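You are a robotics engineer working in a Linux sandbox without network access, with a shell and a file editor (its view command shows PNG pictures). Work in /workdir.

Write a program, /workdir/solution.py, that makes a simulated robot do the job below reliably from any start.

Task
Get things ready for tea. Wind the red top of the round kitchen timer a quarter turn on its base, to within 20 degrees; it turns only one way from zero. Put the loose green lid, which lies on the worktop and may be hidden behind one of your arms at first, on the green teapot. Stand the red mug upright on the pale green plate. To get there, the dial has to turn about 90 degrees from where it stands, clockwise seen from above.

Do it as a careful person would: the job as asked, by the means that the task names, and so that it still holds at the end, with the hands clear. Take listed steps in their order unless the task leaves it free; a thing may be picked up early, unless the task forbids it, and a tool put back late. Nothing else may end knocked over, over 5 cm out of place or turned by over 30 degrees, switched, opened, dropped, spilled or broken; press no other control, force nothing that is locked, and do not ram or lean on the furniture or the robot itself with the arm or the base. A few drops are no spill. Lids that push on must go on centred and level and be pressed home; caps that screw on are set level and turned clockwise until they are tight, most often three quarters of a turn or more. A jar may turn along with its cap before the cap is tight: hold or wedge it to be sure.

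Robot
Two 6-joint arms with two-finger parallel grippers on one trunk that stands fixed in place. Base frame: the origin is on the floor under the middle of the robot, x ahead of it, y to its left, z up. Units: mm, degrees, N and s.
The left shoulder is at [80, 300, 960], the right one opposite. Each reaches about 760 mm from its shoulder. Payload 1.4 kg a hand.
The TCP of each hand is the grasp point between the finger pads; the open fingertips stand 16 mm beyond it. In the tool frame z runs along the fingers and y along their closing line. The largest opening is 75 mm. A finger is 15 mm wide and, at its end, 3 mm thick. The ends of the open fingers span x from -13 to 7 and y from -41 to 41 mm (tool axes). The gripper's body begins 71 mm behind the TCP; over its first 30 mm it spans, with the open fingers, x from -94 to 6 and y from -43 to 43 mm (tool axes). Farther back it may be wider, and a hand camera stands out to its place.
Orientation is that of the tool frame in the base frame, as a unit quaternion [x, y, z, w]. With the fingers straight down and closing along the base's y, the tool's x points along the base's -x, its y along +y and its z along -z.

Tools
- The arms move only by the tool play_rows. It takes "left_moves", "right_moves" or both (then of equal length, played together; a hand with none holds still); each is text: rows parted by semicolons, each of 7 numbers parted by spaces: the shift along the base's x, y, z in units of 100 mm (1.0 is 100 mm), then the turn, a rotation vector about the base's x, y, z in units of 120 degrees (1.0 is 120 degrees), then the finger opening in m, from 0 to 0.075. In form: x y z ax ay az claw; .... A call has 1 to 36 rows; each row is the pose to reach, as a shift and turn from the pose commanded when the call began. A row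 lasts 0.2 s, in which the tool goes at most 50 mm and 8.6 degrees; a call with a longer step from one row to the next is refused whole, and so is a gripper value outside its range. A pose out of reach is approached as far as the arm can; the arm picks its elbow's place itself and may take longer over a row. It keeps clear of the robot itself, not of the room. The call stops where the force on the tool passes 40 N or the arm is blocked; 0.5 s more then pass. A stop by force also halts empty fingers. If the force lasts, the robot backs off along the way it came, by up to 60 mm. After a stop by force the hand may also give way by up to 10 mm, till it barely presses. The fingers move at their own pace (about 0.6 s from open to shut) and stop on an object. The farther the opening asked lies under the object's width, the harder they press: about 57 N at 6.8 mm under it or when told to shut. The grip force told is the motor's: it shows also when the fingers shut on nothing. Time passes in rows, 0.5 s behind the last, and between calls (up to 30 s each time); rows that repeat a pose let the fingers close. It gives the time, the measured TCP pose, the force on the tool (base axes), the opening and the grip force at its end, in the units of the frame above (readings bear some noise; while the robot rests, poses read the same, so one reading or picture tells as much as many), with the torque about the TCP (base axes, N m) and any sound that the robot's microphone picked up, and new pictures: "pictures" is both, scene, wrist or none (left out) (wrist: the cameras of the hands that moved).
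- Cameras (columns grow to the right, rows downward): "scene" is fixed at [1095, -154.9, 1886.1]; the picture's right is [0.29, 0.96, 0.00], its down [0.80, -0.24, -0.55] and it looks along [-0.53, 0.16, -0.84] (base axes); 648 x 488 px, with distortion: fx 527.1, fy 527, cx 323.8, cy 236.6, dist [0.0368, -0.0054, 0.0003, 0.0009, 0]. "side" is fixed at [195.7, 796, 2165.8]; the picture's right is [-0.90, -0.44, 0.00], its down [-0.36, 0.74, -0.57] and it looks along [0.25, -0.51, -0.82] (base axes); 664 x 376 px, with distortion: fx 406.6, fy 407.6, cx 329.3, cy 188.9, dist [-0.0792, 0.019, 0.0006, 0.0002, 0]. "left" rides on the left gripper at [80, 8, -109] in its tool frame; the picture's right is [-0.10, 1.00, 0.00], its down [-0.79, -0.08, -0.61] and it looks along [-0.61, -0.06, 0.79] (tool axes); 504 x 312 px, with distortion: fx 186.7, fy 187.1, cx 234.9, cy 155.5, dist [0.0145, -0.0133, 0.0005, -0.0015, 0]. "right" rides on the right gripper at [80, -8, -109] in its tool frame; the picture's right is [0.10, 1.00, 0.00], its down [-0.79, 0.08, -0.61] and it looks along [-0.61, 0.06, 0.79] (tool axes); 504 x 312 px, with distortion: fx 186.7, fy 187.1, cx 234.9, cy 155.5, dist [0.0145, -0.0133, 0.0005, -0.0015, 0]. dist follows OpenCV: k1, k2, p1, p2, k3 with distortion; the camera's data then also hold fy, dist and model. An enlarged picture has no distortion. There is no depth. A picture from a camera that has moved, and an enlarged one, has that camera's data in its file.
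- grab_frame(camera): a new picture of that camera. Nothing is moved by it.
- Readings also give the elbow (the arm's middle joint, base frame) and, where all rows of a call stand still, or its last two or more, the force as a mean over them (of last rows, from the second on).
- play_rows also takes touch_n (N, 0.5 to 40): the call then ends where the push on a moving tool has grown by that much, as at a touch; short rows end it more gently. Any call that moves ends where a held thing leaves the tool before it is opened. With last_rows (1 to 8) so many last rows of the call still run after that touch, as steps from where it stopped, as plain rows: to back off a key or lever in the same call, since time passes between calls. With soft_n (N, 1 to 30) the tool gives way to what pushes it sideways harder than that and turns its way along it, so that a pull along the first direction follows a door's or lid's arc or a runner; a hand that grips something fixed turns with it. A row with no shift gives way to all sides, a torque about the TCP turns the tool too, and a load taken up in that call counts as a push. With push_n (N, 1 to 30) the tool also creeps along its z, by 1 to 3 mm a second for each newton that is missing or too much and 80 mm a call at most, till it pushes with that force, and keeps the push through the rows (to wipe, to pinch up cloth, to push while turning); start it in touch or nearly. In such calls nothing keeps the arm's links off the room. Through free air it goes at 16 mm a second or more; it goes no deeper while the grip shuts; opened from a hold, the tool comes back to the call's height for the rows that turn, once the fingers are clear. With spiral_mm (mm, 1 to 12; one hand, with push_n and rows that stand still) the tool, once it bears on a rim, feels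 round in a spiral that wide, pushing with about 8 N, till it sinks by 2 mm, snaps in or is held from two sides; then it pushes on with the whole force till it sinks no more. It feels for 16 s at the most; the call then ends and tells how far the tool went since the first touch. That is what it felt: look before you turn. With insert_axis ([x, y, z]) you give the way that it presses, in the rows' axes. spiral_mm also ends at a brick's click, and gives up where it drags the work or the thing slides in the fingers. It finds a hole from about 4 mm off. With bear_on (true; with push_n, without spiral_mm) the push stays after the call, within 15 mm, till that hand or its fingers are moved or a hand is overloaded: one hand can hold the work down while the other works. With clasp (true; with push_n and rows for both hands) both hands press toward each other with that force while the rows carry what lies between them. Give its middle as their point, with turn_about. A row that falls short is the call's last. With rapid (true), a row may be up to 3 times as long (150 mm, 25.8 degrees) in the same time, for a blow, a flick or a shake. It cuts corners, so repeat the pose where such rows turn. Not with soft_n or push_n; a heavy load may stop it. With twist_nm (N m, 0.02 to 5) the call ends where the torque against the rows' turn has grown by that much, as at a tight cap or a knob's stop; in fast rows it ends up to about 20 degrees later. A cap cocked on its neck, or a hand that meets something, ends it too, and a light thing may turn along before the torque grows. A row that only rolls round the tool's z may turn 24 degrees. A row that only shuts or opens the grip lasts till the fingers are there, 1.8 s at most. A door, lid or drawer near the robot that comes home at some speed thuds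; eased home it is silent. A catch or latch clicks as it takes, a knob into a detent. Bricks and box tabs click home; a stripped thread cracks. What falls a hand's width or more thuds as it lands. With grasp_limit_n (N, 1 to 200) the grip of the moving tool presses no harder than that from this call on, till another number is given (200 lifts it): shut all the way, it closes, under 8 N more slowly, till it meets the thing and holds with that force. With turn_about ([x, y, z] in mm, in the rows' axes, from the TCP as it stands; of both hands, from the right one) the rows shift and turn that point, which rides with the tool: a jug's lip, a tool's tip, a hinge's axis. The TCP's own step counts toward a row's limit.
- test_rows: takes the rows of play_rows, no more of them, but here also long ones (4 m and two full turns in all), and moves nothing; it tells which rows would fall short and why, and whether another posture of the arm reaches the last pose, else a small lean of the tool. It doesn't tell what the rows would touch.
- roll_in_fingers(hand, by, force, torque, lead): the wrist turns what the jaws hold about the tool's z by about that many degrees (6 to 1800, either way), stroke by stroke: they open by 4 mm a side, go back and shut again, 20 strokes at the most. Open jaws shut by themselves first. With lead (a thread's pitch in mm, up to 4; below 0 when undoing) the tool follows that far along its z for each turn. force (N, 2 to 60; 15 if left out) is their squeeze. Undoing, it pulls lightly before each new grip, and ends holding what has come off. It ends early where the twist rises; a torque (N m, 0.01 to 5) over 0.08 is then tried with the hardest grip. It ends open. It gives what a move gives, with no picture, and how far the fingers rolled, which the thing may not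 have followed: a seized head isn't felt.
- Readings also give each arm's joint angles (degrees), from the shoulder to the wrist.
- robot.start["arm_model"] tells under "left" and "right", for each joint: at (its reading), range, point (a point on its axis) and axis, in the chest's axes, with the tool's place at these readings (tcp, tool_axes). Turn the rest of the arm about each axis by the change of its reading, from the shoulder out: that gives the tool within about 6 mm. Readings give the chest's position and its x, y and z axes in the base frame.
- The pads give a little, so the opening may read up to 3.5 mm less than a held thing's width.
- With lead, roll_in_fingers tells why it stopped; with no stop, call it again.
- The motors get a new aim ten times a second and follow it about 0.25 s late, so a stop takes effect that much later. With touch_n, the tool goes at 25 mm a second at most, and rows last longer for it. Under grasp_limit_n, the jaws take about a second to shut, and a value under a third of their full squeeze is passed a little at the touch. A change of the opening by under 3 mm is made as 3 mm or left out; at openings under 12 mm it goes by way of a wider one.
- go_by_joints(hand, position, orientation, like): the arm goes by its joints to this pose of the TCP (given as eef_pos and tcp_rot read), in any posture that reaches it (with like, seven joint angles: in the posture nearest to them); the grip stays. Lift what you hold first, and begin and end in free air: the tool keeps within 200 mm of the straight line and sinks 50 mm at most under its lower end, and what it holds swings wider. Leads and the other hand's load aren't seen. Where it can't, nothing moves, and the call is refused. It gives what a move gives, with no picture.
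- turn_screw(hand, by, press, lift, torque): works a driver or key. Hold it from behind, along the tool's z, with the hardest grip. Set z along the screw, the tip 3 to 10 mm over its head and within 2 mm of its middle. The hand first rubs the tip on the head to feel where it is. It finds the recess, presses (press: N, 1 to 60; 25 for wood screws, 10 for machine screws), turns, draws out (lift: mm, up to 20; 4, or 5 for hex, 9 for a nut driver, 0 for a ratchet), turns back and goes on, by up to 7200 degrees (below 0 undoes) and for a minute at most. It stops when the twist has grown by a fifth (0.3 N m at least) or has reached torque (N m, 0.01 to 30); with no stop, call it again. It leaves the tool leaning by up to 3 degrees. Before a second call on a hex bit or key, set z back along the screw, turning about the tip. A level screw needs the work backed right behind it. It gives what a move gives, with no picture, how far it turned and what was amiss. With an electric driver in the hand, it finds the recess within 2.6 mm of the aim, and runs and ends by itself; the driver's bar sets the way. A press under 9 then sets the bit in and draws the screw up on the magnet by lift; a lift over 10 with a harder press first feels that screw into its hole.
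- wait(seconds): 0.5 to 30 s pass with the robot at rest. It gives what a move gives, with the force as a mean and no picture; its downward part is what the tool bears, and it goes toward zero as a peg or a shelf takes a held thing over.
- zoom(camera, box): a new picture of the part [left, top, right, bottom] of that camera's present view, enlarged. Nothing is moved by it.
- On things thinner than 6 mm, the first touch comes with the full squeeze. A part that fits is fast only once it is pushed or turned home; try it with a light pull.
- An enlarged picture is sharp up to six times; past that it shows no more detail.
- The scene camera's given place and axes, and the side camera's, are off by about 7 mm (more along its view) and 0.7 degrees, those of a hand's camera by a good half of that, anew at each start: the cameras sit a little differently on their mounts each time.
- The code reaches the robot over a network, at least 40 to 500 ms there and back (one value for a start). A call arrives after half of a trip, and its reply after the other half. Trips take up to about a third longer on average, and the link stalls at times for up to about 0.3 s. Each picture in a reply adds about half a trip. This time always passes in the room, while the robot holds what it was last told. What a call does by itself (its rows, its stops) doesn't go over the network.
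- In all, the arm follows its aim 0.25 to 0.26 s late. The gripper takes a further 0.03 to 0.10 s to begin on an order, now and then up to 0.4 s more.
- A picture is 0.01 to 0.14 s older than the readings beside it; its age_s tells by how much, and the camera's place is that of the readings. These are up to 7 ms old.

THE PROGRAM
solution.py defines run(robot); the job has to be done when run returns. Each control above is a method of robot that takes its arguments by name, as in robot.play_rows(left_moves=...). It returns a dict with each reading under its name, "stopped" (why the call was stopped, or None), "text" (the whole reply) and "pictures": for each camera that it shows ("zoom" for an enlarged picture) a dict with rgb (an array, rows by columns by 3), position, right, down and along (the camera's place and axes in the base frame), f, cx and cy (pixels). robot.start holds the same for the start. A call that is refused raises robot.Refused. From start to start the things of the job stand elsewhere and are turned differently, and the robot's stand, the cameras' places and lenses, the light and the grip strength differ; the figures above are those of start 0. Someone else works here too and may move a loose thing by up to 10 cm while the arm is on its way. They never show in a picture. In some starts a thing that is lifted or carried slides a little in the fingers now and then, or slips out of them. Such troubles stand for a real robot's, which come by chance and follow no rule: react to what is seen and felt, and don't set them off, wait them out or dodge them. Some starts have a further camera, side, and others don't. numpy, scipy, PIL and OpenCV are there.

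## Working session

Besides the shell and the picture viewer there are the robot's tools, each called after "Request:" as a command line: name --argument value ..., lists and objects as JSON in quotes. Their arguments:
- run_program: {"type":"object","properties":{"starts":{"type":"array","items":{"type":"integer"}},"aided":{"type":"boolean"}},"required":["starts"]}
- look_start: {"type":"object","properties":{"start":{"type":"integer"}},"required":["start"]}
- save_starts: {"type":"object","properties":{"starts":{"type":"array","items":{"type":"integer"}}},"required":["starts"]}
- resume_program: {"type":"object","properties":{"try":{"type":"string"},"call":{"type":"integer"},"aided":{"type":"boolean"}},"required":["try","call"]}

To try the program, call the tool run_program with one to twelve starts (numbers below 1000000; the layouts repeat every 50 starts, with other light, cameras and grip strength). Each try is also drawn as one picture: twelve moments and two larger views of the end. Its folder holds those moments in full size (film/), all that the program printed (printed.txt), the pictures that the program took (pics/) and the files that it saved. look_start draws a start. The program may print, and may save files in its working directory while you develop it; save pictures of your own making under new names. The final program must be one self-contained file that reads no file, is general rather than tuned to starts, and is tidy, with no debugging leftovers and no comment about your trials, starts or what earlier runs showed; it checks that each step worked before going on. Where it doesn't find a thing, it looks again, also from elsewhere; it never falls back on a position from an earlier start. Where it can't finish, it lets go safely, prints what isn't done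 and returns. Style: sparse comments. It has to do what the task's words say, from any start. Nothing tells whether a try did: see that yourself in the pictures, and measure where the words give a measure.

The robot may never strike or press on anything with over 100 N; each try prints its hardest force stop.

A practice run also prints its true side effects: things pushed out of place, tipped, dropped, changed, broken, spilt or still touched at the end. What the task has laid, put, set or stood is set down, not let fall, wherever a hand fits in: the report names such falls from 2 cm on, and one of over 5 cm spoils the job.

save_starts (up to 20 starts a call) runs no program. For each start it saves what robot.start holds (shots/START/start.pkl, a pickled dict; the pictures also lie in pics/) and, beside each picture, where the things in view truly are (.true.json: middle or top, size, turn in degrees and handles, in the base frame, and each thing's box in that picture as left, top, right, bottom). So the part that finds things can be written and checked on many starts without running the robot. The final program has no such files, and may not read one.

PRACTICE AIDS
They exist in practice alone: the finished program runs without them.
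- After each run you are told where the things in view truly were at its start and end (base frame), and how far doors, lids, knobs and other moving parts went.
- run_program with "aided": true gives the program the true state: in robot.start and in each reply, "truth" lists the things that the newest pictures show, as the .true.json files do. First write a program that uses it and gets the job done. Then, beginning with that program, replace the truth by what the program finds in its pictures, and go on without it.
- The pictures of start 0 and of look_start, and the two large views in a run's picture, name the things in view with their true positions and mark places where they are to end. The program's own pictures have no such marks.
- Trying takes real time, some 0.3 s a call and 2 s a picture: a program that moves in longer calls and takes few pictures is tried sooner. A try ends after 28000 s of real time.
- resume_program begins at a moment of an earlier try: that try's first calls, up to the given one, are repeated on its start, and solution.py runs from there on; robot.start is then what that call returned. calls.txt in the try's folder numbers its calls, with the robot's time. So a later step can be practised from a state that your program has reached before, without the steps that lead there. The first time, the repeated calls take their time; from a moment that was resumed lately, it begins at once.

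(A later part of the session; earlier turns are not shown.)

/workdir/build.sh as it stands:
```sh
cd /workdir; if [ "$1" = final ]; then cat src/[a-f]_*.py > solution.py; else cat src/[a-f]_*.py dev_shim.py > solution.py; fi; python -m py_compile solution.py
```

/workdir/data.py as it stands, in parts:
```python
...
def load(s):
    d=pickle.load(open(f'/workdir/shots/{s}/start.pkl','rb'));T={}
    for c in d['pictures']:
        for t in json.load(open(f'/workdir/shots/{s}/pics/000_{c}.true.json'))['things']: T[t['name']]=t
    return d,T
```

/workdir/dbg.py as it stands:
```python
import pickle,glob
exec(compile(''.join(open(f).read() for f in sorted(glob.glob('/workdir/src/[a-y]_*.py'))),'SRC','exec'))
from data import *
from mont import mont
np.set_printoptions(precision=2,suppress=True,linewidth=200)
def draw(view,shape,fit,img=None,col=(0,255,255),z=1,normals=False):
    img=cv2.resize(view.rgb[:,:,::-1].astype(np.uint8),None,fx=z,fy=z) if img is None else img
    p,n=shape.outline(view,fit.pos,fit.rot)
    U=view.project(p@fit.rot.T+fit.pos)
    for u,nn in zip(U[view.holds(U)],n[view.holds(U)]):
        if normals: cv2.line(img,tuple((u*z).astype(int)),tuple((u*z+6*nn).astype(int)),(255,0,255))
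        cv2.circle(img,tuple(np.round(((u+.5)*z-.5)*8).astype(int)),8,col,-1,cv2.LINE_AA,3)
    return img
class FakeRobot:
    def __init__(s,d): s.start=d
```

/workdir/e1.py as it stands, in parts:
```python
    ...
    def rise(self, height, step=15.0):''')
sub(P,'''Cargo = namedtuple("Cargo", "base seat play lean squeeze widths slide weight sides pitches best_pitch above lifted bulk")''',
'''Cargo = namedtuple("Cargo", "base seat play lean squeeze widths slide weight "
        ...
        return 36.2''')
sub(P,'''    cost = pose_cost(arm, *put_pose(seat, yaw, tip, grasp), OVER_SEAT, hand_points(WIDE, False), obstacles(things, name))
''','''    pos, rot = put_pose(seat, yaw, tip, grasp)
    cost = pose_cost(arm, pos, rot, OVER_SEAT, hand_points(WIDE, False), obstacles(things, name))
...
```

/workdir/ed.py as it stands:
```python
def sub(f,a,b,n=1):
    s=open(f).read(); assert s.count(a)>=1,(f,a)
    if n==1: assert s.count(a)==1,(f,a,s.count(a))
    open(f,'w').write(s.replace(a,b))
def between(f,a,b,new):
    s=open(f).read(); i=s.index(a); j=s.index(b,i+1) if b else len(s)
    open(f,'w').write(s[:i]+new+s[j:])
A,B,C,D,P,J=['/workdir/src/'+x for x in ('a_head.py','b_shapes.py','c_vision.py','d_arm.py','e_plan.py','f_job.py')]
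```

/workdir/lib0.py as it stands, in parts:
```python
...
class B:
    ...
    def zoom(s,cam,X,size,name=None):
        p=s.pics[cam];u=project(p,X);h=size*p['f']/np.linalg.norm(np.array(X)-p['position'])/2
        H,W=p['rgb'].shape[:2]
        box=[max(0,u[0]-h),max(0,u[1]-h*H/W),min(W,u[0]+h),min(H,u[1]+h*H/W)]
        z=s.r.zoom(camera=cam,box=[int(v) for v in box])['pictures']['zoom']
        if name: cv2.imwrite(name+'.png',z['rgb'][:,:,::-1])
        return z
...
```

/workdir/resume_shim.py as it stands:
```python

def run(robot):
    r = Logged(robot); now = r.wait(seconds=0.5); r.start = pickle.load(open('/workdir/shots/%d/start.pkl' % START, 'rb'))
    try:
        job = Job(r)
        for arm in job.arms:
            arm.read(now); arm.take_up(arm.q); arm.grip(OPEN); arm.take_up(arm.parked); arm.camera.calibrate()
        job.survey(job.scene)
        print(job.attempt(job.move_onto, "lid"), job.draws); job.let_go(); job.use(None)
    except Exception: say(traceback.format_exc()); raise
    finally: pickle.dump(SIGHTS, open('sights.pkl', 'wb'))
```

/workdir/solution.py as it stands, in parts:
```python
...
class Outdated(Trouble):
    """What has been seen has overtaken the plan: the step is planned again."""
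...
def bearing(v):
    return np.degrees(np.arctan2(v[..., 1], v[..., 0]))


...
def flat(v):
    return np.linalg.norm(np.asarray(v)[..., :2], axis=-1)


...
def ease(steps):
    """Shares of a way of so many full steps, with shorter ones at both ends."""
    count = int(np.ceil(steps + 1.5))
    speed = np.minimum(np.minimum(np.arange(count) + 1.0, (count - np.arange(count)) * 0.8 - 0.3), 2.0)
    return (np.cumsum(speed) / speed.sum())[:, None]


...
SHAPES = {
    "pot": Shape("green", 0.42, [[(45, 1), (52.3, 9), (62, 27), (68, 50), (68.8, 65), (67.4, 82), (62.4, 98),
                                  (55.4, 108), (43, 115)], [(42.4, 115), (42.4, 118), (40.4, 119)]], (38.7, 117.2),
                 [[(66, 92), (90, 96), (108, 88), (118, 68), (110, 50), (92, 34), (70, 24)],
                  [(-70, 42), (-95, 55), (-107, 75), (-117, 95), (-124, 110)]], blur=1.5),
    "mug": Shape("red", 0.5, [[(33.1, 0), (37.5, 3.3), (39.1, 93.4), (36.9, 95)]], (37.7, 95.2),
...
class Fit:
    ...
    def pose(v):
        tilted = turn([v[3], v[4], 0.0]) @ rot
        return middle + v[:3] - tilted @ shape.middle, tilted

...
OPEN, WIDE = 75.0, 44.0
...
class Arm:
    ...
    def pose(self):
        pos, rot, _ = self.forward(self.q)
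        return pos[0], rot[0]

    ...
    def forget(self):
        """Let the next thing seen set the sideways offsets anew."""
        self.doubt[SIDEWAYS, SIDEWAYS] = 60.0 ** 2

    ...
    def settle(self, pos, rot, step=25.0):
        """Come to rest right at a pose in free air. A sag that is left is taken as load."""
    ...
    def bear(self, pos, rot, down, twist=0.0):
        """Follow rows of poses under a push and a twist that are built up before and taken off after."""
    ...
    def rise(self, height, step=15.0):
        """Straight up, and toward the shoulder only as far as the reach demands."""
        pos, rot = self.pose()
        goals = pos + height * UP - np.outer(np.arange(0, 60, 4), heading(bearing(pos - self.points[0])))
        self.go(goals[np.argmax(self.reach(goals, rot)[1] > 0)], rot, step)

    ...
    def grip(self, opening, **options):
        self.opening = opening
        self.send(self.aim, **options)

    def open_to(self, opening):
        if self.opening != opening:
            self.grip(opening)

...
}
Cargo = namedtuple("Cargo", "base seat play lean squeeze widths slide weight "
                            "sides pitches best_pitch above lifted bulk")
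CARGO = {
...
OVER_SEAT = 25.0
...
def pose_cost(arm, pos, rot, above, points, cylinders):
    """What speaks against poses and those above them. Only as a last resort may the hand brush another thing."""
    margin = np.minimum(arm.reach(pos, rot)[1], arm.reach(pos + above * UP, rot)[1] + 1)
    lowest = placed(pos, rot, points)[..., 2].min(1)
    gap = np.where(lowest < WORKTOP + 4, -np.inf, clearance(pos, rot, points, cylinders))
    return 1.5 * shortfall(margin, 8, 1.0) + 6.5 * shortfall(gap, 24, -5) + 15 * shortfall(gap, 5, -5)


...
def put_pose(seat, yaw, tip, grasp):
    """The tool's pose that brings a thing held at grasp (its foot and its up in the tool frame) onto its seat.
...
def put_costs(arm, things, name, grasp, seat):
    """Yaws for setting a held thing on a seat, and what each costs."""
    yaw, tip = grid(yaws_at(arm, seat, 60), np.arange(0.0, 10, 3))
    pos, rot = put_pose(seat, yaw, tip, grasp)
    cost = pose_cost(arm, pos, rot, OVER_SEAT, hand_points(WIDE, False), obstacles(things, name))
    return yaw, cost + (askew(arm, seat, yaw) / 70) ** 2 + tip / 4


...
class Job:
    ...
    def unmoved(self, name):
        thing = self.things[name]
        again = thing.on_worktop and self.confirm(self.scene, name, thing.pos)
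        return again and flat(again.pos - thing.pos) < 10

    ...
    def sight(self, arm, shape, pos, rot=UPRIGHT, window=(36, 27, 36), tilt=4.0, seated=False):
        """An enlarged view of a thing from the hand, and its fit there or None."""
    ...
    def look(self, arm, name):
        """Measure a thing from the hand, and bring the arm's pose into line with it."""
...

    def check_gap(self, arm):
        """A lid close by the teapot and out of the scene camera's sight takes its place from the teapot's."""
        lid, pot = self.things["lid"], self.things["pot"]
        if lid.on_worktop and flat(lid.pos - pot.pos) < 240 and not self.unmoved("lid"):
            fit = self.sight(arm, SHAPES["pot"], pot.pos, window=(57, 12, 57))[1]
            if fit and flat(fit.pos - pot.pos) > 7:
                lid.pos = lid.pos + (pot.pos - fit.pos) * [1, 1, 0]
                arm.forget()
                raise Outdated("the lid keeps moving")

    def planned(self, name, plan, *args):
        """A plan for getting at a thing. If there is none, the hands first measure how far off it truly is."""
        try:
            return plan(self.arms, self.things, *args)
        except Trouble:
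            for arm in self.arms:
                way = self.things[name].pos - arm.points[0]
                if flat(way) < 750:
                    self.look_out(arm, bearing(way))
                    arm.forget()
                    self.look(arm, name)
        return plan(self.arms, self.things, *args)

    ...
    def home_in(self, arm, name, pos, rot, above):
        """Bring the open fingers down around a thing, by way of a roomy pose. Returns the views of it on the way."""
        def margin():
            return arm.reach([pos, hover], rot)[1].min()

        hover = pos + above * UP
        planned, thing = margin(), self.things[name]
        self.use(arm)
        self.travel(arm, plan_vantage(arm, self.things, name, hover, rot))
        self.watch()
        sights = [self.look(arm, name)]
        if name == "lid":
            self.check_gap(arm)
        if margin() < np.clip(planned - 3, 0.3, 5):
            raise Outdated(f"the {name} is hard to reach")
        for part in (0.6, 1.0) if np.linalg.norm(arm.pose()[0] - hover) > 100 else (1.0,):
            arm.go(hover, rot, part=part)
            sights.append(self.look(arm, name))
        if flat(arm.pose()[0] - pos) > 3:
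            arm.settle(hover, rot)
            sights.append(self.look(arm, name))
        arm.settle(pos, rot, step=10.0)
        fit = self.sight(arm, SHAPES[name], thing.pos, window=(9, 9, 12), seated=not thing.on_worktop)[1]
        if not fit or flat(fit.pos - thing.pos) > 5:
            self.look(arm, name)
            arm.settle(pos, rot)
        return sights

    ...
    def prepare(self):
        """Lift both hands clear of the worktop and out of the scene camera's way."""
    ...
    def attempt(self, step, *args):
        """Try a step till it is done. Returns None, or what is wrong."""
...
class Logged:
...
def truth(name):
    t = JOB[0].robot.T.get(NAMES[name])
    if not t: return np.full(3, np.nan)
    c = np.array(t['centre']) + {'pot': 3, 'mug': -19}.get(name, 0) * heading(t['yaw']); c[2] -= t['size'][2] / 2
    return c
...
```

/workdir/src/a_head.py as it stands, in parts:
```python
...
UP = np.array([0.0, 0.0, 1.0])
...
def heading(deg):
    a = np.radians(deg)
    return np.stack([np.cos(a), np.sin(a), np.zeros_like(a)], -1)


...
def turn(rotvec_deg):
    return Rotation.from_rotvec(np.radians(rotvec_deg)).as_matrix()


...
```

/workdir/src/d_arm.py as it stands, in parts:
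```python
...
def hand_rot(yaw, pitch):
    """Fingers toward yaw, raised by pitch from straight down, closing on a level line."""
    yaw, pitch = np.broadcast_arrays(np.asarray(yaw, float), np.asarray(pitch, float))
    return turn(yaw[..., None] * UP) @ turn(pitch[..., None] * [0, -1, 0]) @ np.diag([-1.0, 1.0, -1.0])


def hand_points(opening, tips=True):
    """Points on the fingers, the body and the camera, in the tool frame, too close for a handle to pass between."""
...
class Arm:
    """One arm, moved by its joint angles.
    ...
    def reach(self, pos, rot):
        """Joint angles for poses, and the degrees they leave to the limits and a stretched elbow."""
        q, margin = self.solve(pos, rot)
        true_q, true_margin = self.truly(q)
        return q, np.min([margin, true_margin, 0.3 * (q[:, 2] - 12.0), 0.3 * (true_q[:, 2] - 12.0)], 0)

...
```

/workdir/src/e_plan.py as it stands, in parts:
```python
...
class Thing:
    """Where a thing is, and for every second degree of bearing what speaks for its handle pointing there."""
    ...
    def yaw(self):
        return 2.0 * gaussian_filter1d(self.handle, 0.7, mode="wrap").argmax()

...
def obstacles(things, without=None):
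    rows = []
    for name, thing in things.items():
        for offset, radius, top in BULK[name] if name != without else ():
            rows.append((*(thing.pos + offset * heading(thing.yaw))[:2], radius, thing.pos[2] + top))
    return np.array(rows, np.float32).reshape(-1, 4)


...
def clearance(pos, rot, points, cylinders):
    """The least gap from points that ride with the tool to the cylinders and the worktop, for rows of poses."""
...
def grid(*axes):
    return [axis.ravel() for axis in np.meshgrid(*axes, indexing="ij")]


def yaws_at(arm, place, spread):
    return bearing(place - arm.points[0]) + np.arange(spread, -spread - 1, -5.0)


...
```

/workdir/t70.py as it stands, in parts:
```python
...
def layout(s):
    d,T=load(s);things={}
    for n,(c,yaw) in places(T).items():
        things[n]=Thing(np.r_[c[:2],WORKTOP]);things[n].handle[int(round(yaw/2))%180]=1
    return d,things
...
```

```bash
cd /workdir && cat > t79.py <<'EOF'
from t70 import *
d,_=layout(20);arm=Arm(FakeRobot(d),'right')
def best(th,roll,h):
    thing=th['lid'];pitch,yaw=grid(np.arange(12.,73,3),yaws_at(arm,thing.pos,75));out=(-99,0,0,0)
    for side in (1,-1):
        rot=turn(side*roll*hand_rot(yaw,pitch)[:,:,2])@hand_rot(yaw,pitch);way=heading(yaw+90*side)
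        pos=thing.pos+h*UP-14*way-rot@[4,-side*37.5,14.]
        ok=np.min([arm.reach(pos+s,rot)[1] for s in (0,25*UP,25*way)],0)>5
        g=np.where(ok,clearance(pos,rot,hand_points(75),obstacles(th,'lid')),-99);k=g.argmax();out=max(out,(g[k],pitch[k],yaw[k],side))
    return out
def one(c):
    i,pp,py,lp=c;th={'pot':Thing(pp),'lid':Thing(lp)};th['pot'].handle[int(py/2)]=1
    return [best(th,r,31) for r in (0,20,35,50,70)]
if __name__=='__main__':
    with Pool(2) as p: R=np.array(p.map(one,pickle.load(open('t76.pkl','rb')),1))
    for t in (-5,0,4,8): print('gap <',t,(R[:,:,0]<t).sum(0),(R[:,:,0].max(1)<t).sum())
    for r in sorted(R,key=lambda r:r[0,0])[:22]: print(*['| %5.1f p%2d y%3d s%2d'%tuple(x) for x in r])
EOF
time python t79.py
```

```text
gap < -5 [ 6 13  2  0  0] 0
gap < 0 [15 21 13  5  4] 1
gap < 4 [19 33 32 12  9] 3
gap < 8 [28 39 39 25 14] 8
| -10.4 p63 y  9 s-1 |  -9.3 p57 y  9 s-1 |  -3.8 p69 y 44 s 1 |  -0.3 p72 y 39 s 1 |  -4.8 p69 y 39 s 1
|  -9.1 p66 y 38 s-1 |  -8.3 p63 y 43 s 1 |  -2.2 p66 y 38 s 1 |  -4.4 p72 y 28 s 1 |   8.7 p72 y 43 s 1
|  -7.9 p63 y 61 s 1 | -10.1 p48 y -3 s-1 |  -9.2 p48 y  1 s 1 |  -2.4 p72 y 36 s 1 |   1.0 p63 y 41 s 1
|  -6.5 p45 y 23 s-1 |  -7.0 p66 y 28 s-1 |  -5.8 p45 y 18 s 1 |   2.2 p54 y 33 s 1 |  18.0 p72 y 53 s 1
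|  -5.4 p51 y-24 s-1 |  -4.2 p66 y 30 s 1 |   1.4 p60 y 35 s 1 |   4.0 p72 y 20 s 1 |   7.3 p69 y 45 s 1
|  -5.4 p63 y 61 s 1 |  -6.3 p54 y 36 s 1 |  -0.5 p51 y 21 s 1 |   4.6 p54 y 26 s 1 |  -1.4 p51 y 21 s 1
|  -4.9 p63 y 53 s 1 |  -7.3 p69 y 58 s 1 |  -2.5 p45 y  3 s 1 |   8.6 p48 y 23 s 1 |  25.7 p60 y 43 s 1
|  -4.8 p63 y 56 s 1 |  -6.1 p69 y 46 s 1 |   1.2 p48 y 16 s 1 |   9.3 p54 y 26 s 1 |  17.6 p60 y 36 s 1
|  -4.5 p63 y 41 s-1 |  -6.4 p63 y 46 s-1 |  -0.8 p48 y  1 s 1 |   9.6 p48 y 16 s 1 |  26.8 p63 y 41 s 1
|  -4.4 p51 y  6 s-1 |  -2.4 p63 y 46 s-1 |  -4.4 p60 y 46 s-1 |   4.0 p66 y 46 s 1 |  12.7 p72 y 41 s 1
|  -4.4 p63 y 69 s 1 |  -7.2 p69 y 64 s 1 |  -3.3 p72 y 64 s 1 |   5.1 p66 y 39 s 1 |   3.4 p60 y 39 s 1
|  -1.9 p63 y 60 s 1 |  -6.2 p54 y 30 s 1 |   5.1 p48 y 10 s 1 |   6.6 p54 y 15 s 1 |   5.2 p48 y 15 s 1
|  -1.1 p60 y 54 s 1 |  -6.0 p51 y  0 s 1 |  -0.6 p51 y  9 s 1 |   2.5 p54 y 19 s 1 |  18.7 p60 y 29 s 1
|  -0.8 p54 y 31 s-1 |   2.7 p60 y 46 s-1 |   3.2 p63 y 51 s-1 |  -0.3 p48 y 21 s 1 |   3.4 p72 y 36 s 1
|  -0.6 p48 y 18 s-1 |  -0.2 p66 y 53 s-1 |   1.2 p48 y 23 s 1 |  15.6 p54 y 33 s 1 |  24.6 p72 y 53 s 1
|   0.2 p60 y 40 s-1 |  -2.3 p54 y 10 s 1 |   1.7 p60 y  0 s 1 |   6.6 p63 y -4 s 1 |  12.2 p51 y 25 s 1
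|   0.3 p60 y 73 s 1 |  -7.1 p66 y 38 s 1 |  -2.3 p72 y 23 s 1 |   6.5 p66 y 23 s 1 |  10.8 p51 y 48 s 1
|   3.0 p57 y 46 s-1 |   6.0 p60 y 51 s-1 |   2.3 p54 y 51 s-1 |   8.9 p69 y 51 s 1 |  23.4 p72 y 56 s 1
|   3.1 p60 y 56 s 1 |  -6.1 p69 y 56 s 1 |   3.7 p48 y -3 s 1 |   8.4 p54 y  6 s 1 |   4.7 p51 y 16 s 1
|   4.4 p60 y 61 s 1 |  -2.7 p45 y -3 s 1 |   6.2 p42 y 11 s 1 |  10.8 p45 y 21 s 1 |  26.8 p51 y 31 s 1
|   4.9 p60 y 31 s-1 |   7.7 p63 y 41 s-1 |   7.5 p66 y 46 s-1 |   8.4 p72 y 46 s 1 |  -1.5 p72 y 31 s 1
|   5.2 p60 y 38 s-1 |   5.6 p63 y 43 s-1 |   5.6 p69 y 53 s-1 |  -1.1 p63 y 53 s-1 |  -2.9 p54 y 23 s 1
real	0m41.337s
user	1m14.791s
sys	0m1.066s
```

```bash
cd /workdir && cat > drag_shim.py <<'EOF'

def run(robot):
    r = Logged(robot); job = Job(r); job.prepare(); arm = job.arms[1]
    for radius, height, press, side, pitch, op in ((20, 21, 4.0, -1, 44, 0), (20, 21, 4.0, 1, 50, 0), (20, 21, 4.0, -1, 56, 0), (20, 21, 4.0, 1, 44, 75), (20, 21, 4.0, -1, 36, 75), (0, 40, 3.0, 1, 50, 0)):
        thing = job.things["lid"]; yaw = bearing(thing.pos - arm.points[0]); out = heading(yaw + 90 * side); rot = hand_rot(yaw, pitch)
        pos = thing.pos + ((39 if op else 0) + radius) * out + (height + 4) * UP - rot @ [7.0, 0, 15.0]
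        arm.open_to(op or WIDE)
        job.attempt(job.home_in, arm, "lid", pos + (0 if op else 22) * UP, rot, 30.0 if op else 10.0)
        if not op: arm.grip(0.0); arm.settle(pos, rot, 10.0)
        before = truth("lid"); pos = arm.pose()[0]; r.zoom(camera="right", box=[150, 90, 325, 215])
        arm.bear(pos - 4 * UP + ease(8) * 35 * out, rot, press); moved = arm.pose()[0] - pos
        r.zoom(camera="right", box=[150, 90, 325, 215])
        arm.rise(35.0); r.grab_frame(camera="right")
        print(radius, pitch, op, side, "hand", moved, "lid", truth("lid") - before)
        thing.pos = thing.pos + (truth("lid") - before) * [1, 1, 0]
    pickle.dump(SIGHTS, open('sights.pkl', 'wb'))
EOF
sh build.sh; cat drag_shim.py >> solution.py
```

```text
(no output)
```

Request:
run_program --starts '[4]' --aided true

```text
start 4: the program ran to its end; ended at 179 s after 108 calls; force stops 0; side effects: none; picture: runs/049_start4/film.png
truly, at the start (base frame, mm): dial middle [665.0, 88.0, 948.0], turned to 0.0 degrees (shut 0.0, open 355.0); teapot lid middle [627.0, -407.0, 920.0], turned 168.0 degrees; teapot middle [589.0, -156.0, 959.0], turned -130.0 degrees; mug middle [517.0, 203.0, 947.0], turned 14.0 degrees; side plate middle [566.0, 460.0, 910.0], turned -41.0 degrees; kitchen timer middle [665.0, 88.0, 917.0], turned 131.0 degrees; sponge middle [825.0, -203.0, 914.0]
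truly, at the end (base frame, mm): dial middle [665.0, 88.0, 948.0], turned to 0.0 degrees (shut 0.0, open 355.0); teapot lid middle [626.0, -407.0, 920.0], turned 170.0 degrees; teapot middle [589.0, -156.0, 959.0], turned -130.0 degrees; mug middle [517.0, 203.0, 947.0], turned 14.0 degrees; side plate middle [566.0, 460.0, 910.0], turned -41.0 degrees; sponge middle [825.0, -203.0, 914.0]; greasy plate middle [795.0, -570.0, 910.0], turned -90.0 degrees; dish brush middle [910.0, -318.0, 917.0], turned -2.0 degrees; cut glass carafe middle [944.0, -73.0, 994.0], turned -82.0 degrees; stained mug middle [1025.0, -218.0, 945.0], turned -140.0 degrees
truly, parts that move: dial turns from 0 (shut) to 355 (open) degrees: 0 at the start, 0 to 0 on the way, 0 at the end
20 44 0 -1 hand [ -7.7 -31.8  -7.6] lid [-1. -2.  0.]
20 50 0 1 hand [  3.4  33.9 -12.1] lid [0. 0. 0.]
20 56 0 -1 hand [-10.1 -30.4 -14.5] lid [0. 0. 0.]
20 44 75 1 hand [ 4.1 32.5 -9.2] lid [1. 2. 0.]
20 36 75 -1 hand [ -7.8 -30.1 -10.7] lid [0. 0. 0.]
0 50 0 1 hand [  2.9  34.3 -15.1] lid [0. 0. 0.]
```

```bash
cd /workdir && cat runs/044_start*/printed.txt; grep -E 'TRUTH|play r 2[0-9]|grip' runs/044_start4/trace.txt | cut -c1-170; echo; grep -E 'TRUTH|play r 2[0-9]' runs/049_start4/trace.txt | cut -c1-170
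```

```text
20 5.0 -1 hand [-12.7 -46.4 -16.4] lid [ -5. -10.   0.]
recover the lid keeps moving
20 3.0 1 hand [  7.6  49.  -11.5] lid [ 1. 15.  0.]
recover the lid keeps moving
28 5.0 -1 hand [-10.7 -45.9 -10.1] lid [0. 0. 0.]
28 3.0 1 hand [  4.8  48.1 -13.2] lid [0. 0. 0.]
20 5.0 -1 hand [-13.6 -45.5 -16.7] lid [ -5. -15.   0.]
recover the lid keeps moving
20 3.0 1 hand [ 11.1  46.1 -12.1] lid [ 3. 18.  0.]
recover the lid keeps moving
28 5.0 -1 hand [-14.6 -44.1 -15.5] lid [0. 0. 0.]
28 3.0 1 hand [  8.3  46.  -12.5] lid [0. 0. 0.]
 15  14.7   grip 44.0 -> 44.1 0.0
 27  32.0   grip 0.0 -> 0.0 35.2
      TRUTH moved teapot lid [627.0, -407.0, 920.0] [622.0, -417.0, 920.0] 170.0 0
 29  41.0   play r 23 by [ -8.4 -49.2  -2.7] err [ -3.8   2.8 -12.4] q [-19.  39.  72.  26.  83.  -7.] F [ 2.9  0.  -0.7]  
 31  44.0   grip 44.0 -> 44.4 0.0
 38  48.8   grip 44.0 -> 44.4 0.0
 46  60.2   grip 0.0 -> 0.0 38.9
      TRUTH moved teapot lid [622.0, -417.0, 920.0] [623.0, -402.0, 920.0] 165.0 0
 48  69.4   play r 23 by [10.3 48.3 -3.5] err [-2.3 -0.  -7.5] q [-4. 38. 74. 24. 94.  4.] F [ 4.9 -1.1 -1.1]  
 50  72.2   grip 44.0 -> 43.8 0.1
 58  79.0   grip 44.0 -> 43.8 0.1
 66  90.7   grip 0.0 -> 0.0 39.3
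 68  99.8   play r 23 by [ -8.4 -49.6  -3.4] err [-2.2  3.4 -6. ] q [-21.  33.  85.  12.  80.  -8.] F [-3.4  2.  -2.5]  
 70 102.9   grip 44.0 -> 44.4 0.1
 73 104.8   grip 44.0 -> 44.4 0.1
 82 120.0   grip 0.0 -> 0.0 39.2
 85 132.2   play r 23 by [ 9.2 48.8 -3.1] err [-3.7 -1.2 -9.2] q [-1. 33. 86. 11. 95.  4.] F [ 1.  -0.4 -0.4]  
 87 135.2   grip 44.0 -> 44.4 0.0

      TRUTH moved teapot lid [627.0, -407.0, 920.0] [626.0, -409.0, 920.0] 171.0 0
 30  41.2   play r 21 by [ -6.2 -34.4  -4. ] err [-1.5  2.7 -3.6] q [-18.  38.  73.  25.  84.  -6.] F [ 4.5 -0.6  0.9]  
 46  69.1   play r 21 by [ 6.4 34.4 -4. ] err [-3.  -0.5 -8.1] q [-5. 33. 85. 11. 94.  3.] F [ 3.7 -0.2 -0.2]  
 61  94.0   play r 21 by [ -6.4 -34.4  -4. ] err [ -3.7   4.  -10.5] q [-18.  31.  94.  -0.  83.  -5.] F [-1.7  0.  -3.1]  
      TRUTH moved teapot lid [625.0, -409.0, 920.0] [626.0, -407.0, 920.0] 170.0 0
 77 121.1   play r 21 by [ 6.4 34.4 -4. ] err [-2.3 -1.9 -5.2] q [-0. 39. 72. 24. 97.  6.] F [ 1.9 -0.3  0.2]  
 90 145.8   play r 21 by [ -6.3 -34.4  -4. ] err [-1.6  4.3 -6.7] q [-21.  49.  51.  44.  82. -10.] F [-4.4  2.4 -2.8]  
105 176.8   play r 21 by [ 6.2 34.4 -4. ] err [ -3.3  -0.1 -11.1] q [-7. 32. 83. 15. 91.  1.] F [ 2.1 -0.2 -1.3]  
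```

```bash
cd /workdir && cp -r src old/src10_draw && cp old/src9/*.py src/ && cat > e2.py <<'EOF'
from ed import *
sub(P,'''Cargo = namedtuple("Cargo", "base seat play lean squeeze widths slide weight sides pitches best_pitch above lifted bulk")''',
'''Cargo = namedtuple("Cargo", "base seat play lean squeeze widths slide weight "
                            "sides pitches best_pitch above lifted bulk")''')
sub(P,'''    cost = pose_cost(arm, *put_pose(seat, yaw, tip, grasp), OVER_SEAT, hand_points(WIDE, False), obstacles(things, name))
''','''    pos, rot = put_pose(seat, yaw, tip, grasp)
    cost = pose_cost(arm, pos, rot, OVER_SEAT, hand_points(WIDE, False), obstacles(things, name))
''')
sub(J,'''    def planned(self, name''','''    def check_gap(self, arm):
        """A lid close by the teapot and out of the scene camera's sight takes its place from the teapot's."""
        lid, pot = self.things["lid"], self.things["pot"]
        if lid.on_worktop and flat(lid.pos - pot.pos) < 240 and not self.unmoved("lid"):
            fit = self.sight(arm, SHAPES["pot"], pot.pos, window=(57, 12, 57))[1]
            if fit and flat(fit.pos - pot.pos) > 7:
                lid.pos = lid.pos + (pot.pos - fit.pos) * [1, 1, 0]
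                arm.forget()
                raise Outdated("the lid keeps moving")

    def planned(self, name''')
sub(J,'''        sights = [self.look(arm, name)]
''','''        sights = [self.look(arm, name)]
        if name == "lid":
            self.check_gap(arm)
''')
EOF
python e2.py; sed -i 's/, job.draws//' resume_shim.py; sh build.sh; echo "START = 170" >> solution.py; cat resume_shim.py >> solution.py
```

```text
(no output)
```

Request:
resume_program --try "043_start170" --call 84 --aided true

```text
start 170: the program ran to its end; ended at 250 s after 79 calls; force stops 0; side effects: none; picture: runs/050_start170/film.png
truly, at the start (base frame, mm): dial middle [625.0, 31.0, 948.0], turned to 0.0 degrees (shut 0.0, open 355.0); teapot lid middle [637.0, -375.0, 920.0], turned 175.0 degrees; teapot middle [585.0, -176.0, 959.0], turned -90.0 degrees; mug middle [655.0, 191.0, 947.0], turned 46.0 degrees; side plate middle [614.0, 404.0, 910.0], turned 172.0 degrees; kitchen timer middle [625.0, 31.0, 917.0], turned -107.0 degrees; sponge middle [780.0, -241.0, 914.0]
truly, at the end (base frame, mm): dial middle [625.0, 32.0, 948.0], turned to 82.0 degrees (shut 0.0, open 355.0); teapot lid middle [582.0, -180.0, 1029.0], turned 133.0 degrees; teapot middle [581.0, -176.0, 959.0], turned -95.0 degrees; mug middle [655.0, 191.0, 947.0], turned 46.0 degrees; side plate middle [614.0, 404.0, 910.0], turned 172.0 degrees
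truly, parts that move: dial turns from 0 (shut) to 355 (open) degrees: 0 at the start, 0 to 94.5 on the way, 82 at the end
forget right
recover the lid keeps moving
None
```

```bash
cd /workdir && grep -vE 'see lid far|confirm scene lid' runs/050_start170/trace.txt | cut -c1-170 | sed -n '22,75p'
```

```text
 27 145.1   see lid wrist off [ 21.    0.3 -29.1] tilt [1.  4.3] sup 0.85 score 0.83 
 27 145.1 confirm right lid [ 595. -305.  900.] (array([ 9.1, -3.3,  0. ]), np.float64(0.0), np.float64(0.0)) | true [ 631. -301.  900.] yaw 174.0 tilt 0
 27 145.1 plan_take ['right', 58.0, 59.6, 0.0, 31.0]
 28 152.4   grip 31.0 -> 31.4 0.1
 29 155.3   play r 9 by [138.4 -48.  -43.2] err [0.2 1.  1.1] q [-13.  27.  61.  50.  59. -30.] F [ 1.7 -0.1  1.1]  
 31 155.3   see lid wrist off [-18.7  14.1 -17.5] tilt [2.4 5. ] sup 0.86 score 0.87 
 33 157.9   see lid wrist off [-0.   0.  -0.2] tilt [2.  3.7] sup 0.85 score 0.91 
 33 157.9   learn r [-0.  -0.1 -0.4 -3.5  0.2 -0.7 10.1 -6.3  3.4] 
 35 157.9   see pot wrist off [-0.7  8.3  1.6] tilt [-0.2  2.3] sup 0.61 score 0.64 
 35 157.9 FORGET right [-0.  -0.1 -0.4 -3.5  0.2 -0.7 10.1 -6.3  3.4]
 35 157.9 RECOVER Outdated the lid keeps moving
 35 157.9 plan_take ['right', 58.0, 53.8, 0.0, 31.0]
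 36 163.3   play r 8 by [-96.9 -39.6  44. ] err [ 1.   0.6 -2.6] q [-22.  15.  65.  66.  55. -35.] F [-2.3  2.3 -2.8]  
 38 163.3   see lid wrist off [-2.3  7.6 -0.4] tilt [0.8 0.6] sup 0.80 score 0.92 
 38 163.3   learn r [ -0.   -0.1  -0.4  -3.7   0.2  -1.1  11.5 -12.9   3. ] 
 40 163.3   see pot wrist off [ 2.7 -0.8  0.3] tilt [0.3 1.2] sup 0.61 score 0.64 
 41 168.4   play r 8 by [ 95.7  51.2 -92.1] err [-0.5 -1.5 -1.3] q [-15.  32.  64.  51.  46. -41.] F [-6.3  2.  -2.3]  
 42 168.4   see lid wrist off [1.7 3.7 1.7] tilt [-0.   0.7] sup 0.90 score 0.96 
 42 168.4   learn r [ -0.   -0.   -0.3  -4.   -0.3  -1.4   9.  -17.2   0.2] 
 43 172.5   play r 6 by [ 66.4  40.3 -57.9] err [-0.9 -0.9  0.9] q [-10.  55.  39.  55.  41. -46.] F [-2.1  0.   0.5]  
 44 172.5   see lid wrist off [ 2.2 -1.7  2.3] tilt [0.5 1.4] sup 0.71 score 0.79 
 44 172.5   learn r [ -0.    0.2  -0.6  -4.2  -0.3  -1.6   6.6 -15.1  -2.3] 
 45 177.2   play r 2 by [ 3.9 -1.1  1.3] err [-0.2  0.  -3.5] q [-10.  58.  34.  58.  41. -46.] F [ 1.8 -0.6 -0.4] W 
 46 180.4   play r 2 by [ 0.2 -0.   3.5] err [-0.1 -0.5 -2.6] q [-11.  57.  35.  58.  41. -46.] F [-1.   1.2 -0.8] W 
 47 183.6   play r 2 by [0.1 0.5 2.6] err [0.3 0.5 0.5] q [-10.  58.  33.  59.  40. -46.] F [-6.2  1.8 -1.2] W 
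 48 183.6   see lid wrist off [ 2.9 -1.2  1.5] tilt [0.8 0.8] sup 0.75 score 0.80 
 48 183.6   learn r [ -0.    0.3  -1.   -4.   -0.2  -1.7   4.1 -13.5  -3.7] 
 49 188.9   play r 5 by [  2.9  -2.1 -31.1] err [-0.8  1.1 -3. ] q [-10.  57.  42.  51.  40. -46.] F [-2.   0.5 -1.4] W 
 50 192.1   play r 2 by [ 0.8 -1.1  3. ] err [-0.5  0.6  1.2] q [-11.  57.  42.  51.  40. -46.] F [0.2 0.  0.7] W 
 51 192.1   see lid wrist off [-3.2 -0.8 -1. ] tilt [ 1.2 -0.4] sup 0.73 score 0.63 
 52 194.1   grip 0.0 -> 18.9 27.2
 52 194.1 plan_slide [-0.0, -36.0, 0.0]
 53 201.4   play r 7 by [ -0. -36.   6.] err [3.6 4.  0.3] q [-14.  67.  20.  66.  37. -50.] F [ 7.  -1.1  1.1]  0.8
 54 204.6   play r 5 by [-12.   1.  30.] err [-1.8  1.9 -7.7] q [-14.  63.  24.  68.  37. -51.] F [-0.8 -0.2 -1.9]  0.8
 55 204.6   see lifted wrist off [-2.5 -0.9 -1.2] tilt [-0.4  0.7] sup 0.75 score 0.62 
 55 204.6   hold [34.3  0.5 23.2] tilt 1.0 to seat [  32.3 -156.2  -81.6] | true [  20.1 -147.   -88.5] 1
 55 204.6 plan_put [12.0]
      TRUTH moved teapot [585.0, -175.0, 959.0] [581.0, -177.0, 959.0] -95.0 0
 57 216.8   play r 27 by [-34.  157.7 109.6] err [-0.7 -1.8  1.3] q [13. 25. 68. 32. 91.  2.] F [-0.2 -0.3  0.3]  0.8
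 59 216.8   see lifted wrist off [-0.6 -0.7  0.6] tilt [-0.5  0.2] sup 0.63 score 0.54 
 59 216.8   hold [34.2  0.  22.3] tilt 0.6 to seat [-1.4 -2.5 29.9] | true [11.3  3.  32.5] 1
 60 216.8   see pot wrist off [-13.5  -5.2  -3.1] tilt [0.1 0.3] sup 0.73 score 0.58 
 62 220.2   see pot wrist off [-0.3 -0.1  0.1] tilt [0.1 0.4] sup 0.70 score 0.58 
 62 220.2   learn r [-0.4  0.5 -1.4 -4.3  0.2 -1.2 16.6 -7.6 -2. ] 
 62 220.2   look: to seat [11.4  2.8 33. ] | true [11.3  3.  32.5] 1 sup 0.98
 63 224.4   play r 3 by [-11.4  -3.  -11. ] err [ 0.   0.8 -0.9] q [13. 22. 76. 28. 90.  1.] F [-0.1 -0.7 -2.4] W 0.8
 64 224.4   see lifted wrist off [-0.3 -0.2  0.1] tilt [ 0. -0.] sup 0.62 score 0.55 
 64 224.4   hold [34.3 -0.1 21.9] tilt 0.1 to seat [-0.4  0.6 21.2] | true [-0.7  1.  20.5] 0
 65 224.4   see pot wrist off [-1.2  0.1  0.5] tilt [0.3 0.4] sup 0.52 score 0.44 
 65 224.4   learn r [-0.4  0.4 -1.4 -4.2  0.3 -1.2 17.5 -6.9 -2.8] 
 65 224.4   look: to seat [ 0.3  1.2 20.7] | true [-0.7  1.  20.5] 0 sup 0.99
 66 229.1   play r 2 by [-0.4 -1.2  1.3] err [-0.8 -0.4  0.3] q [13. 22. 76. 28. 90.  1.] F [-4.4 -1.3 -3.3] W 0.8
 67 229.1   see lifted wrist off [-0.3  0.1  0.1] tilt [ 0.1 -0.2] sup 0.64 score 0.52 
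 67 229.1   hold [34.3  0.1 21.7] tilt 0.3 to seat [-1.  -0.3 22.4] | true [-1.7  1.  22.5] 1
```

```bash
cd /workdir && sh build.sh && awk 'length>120' src/*.py
```

```text
(no output)
```

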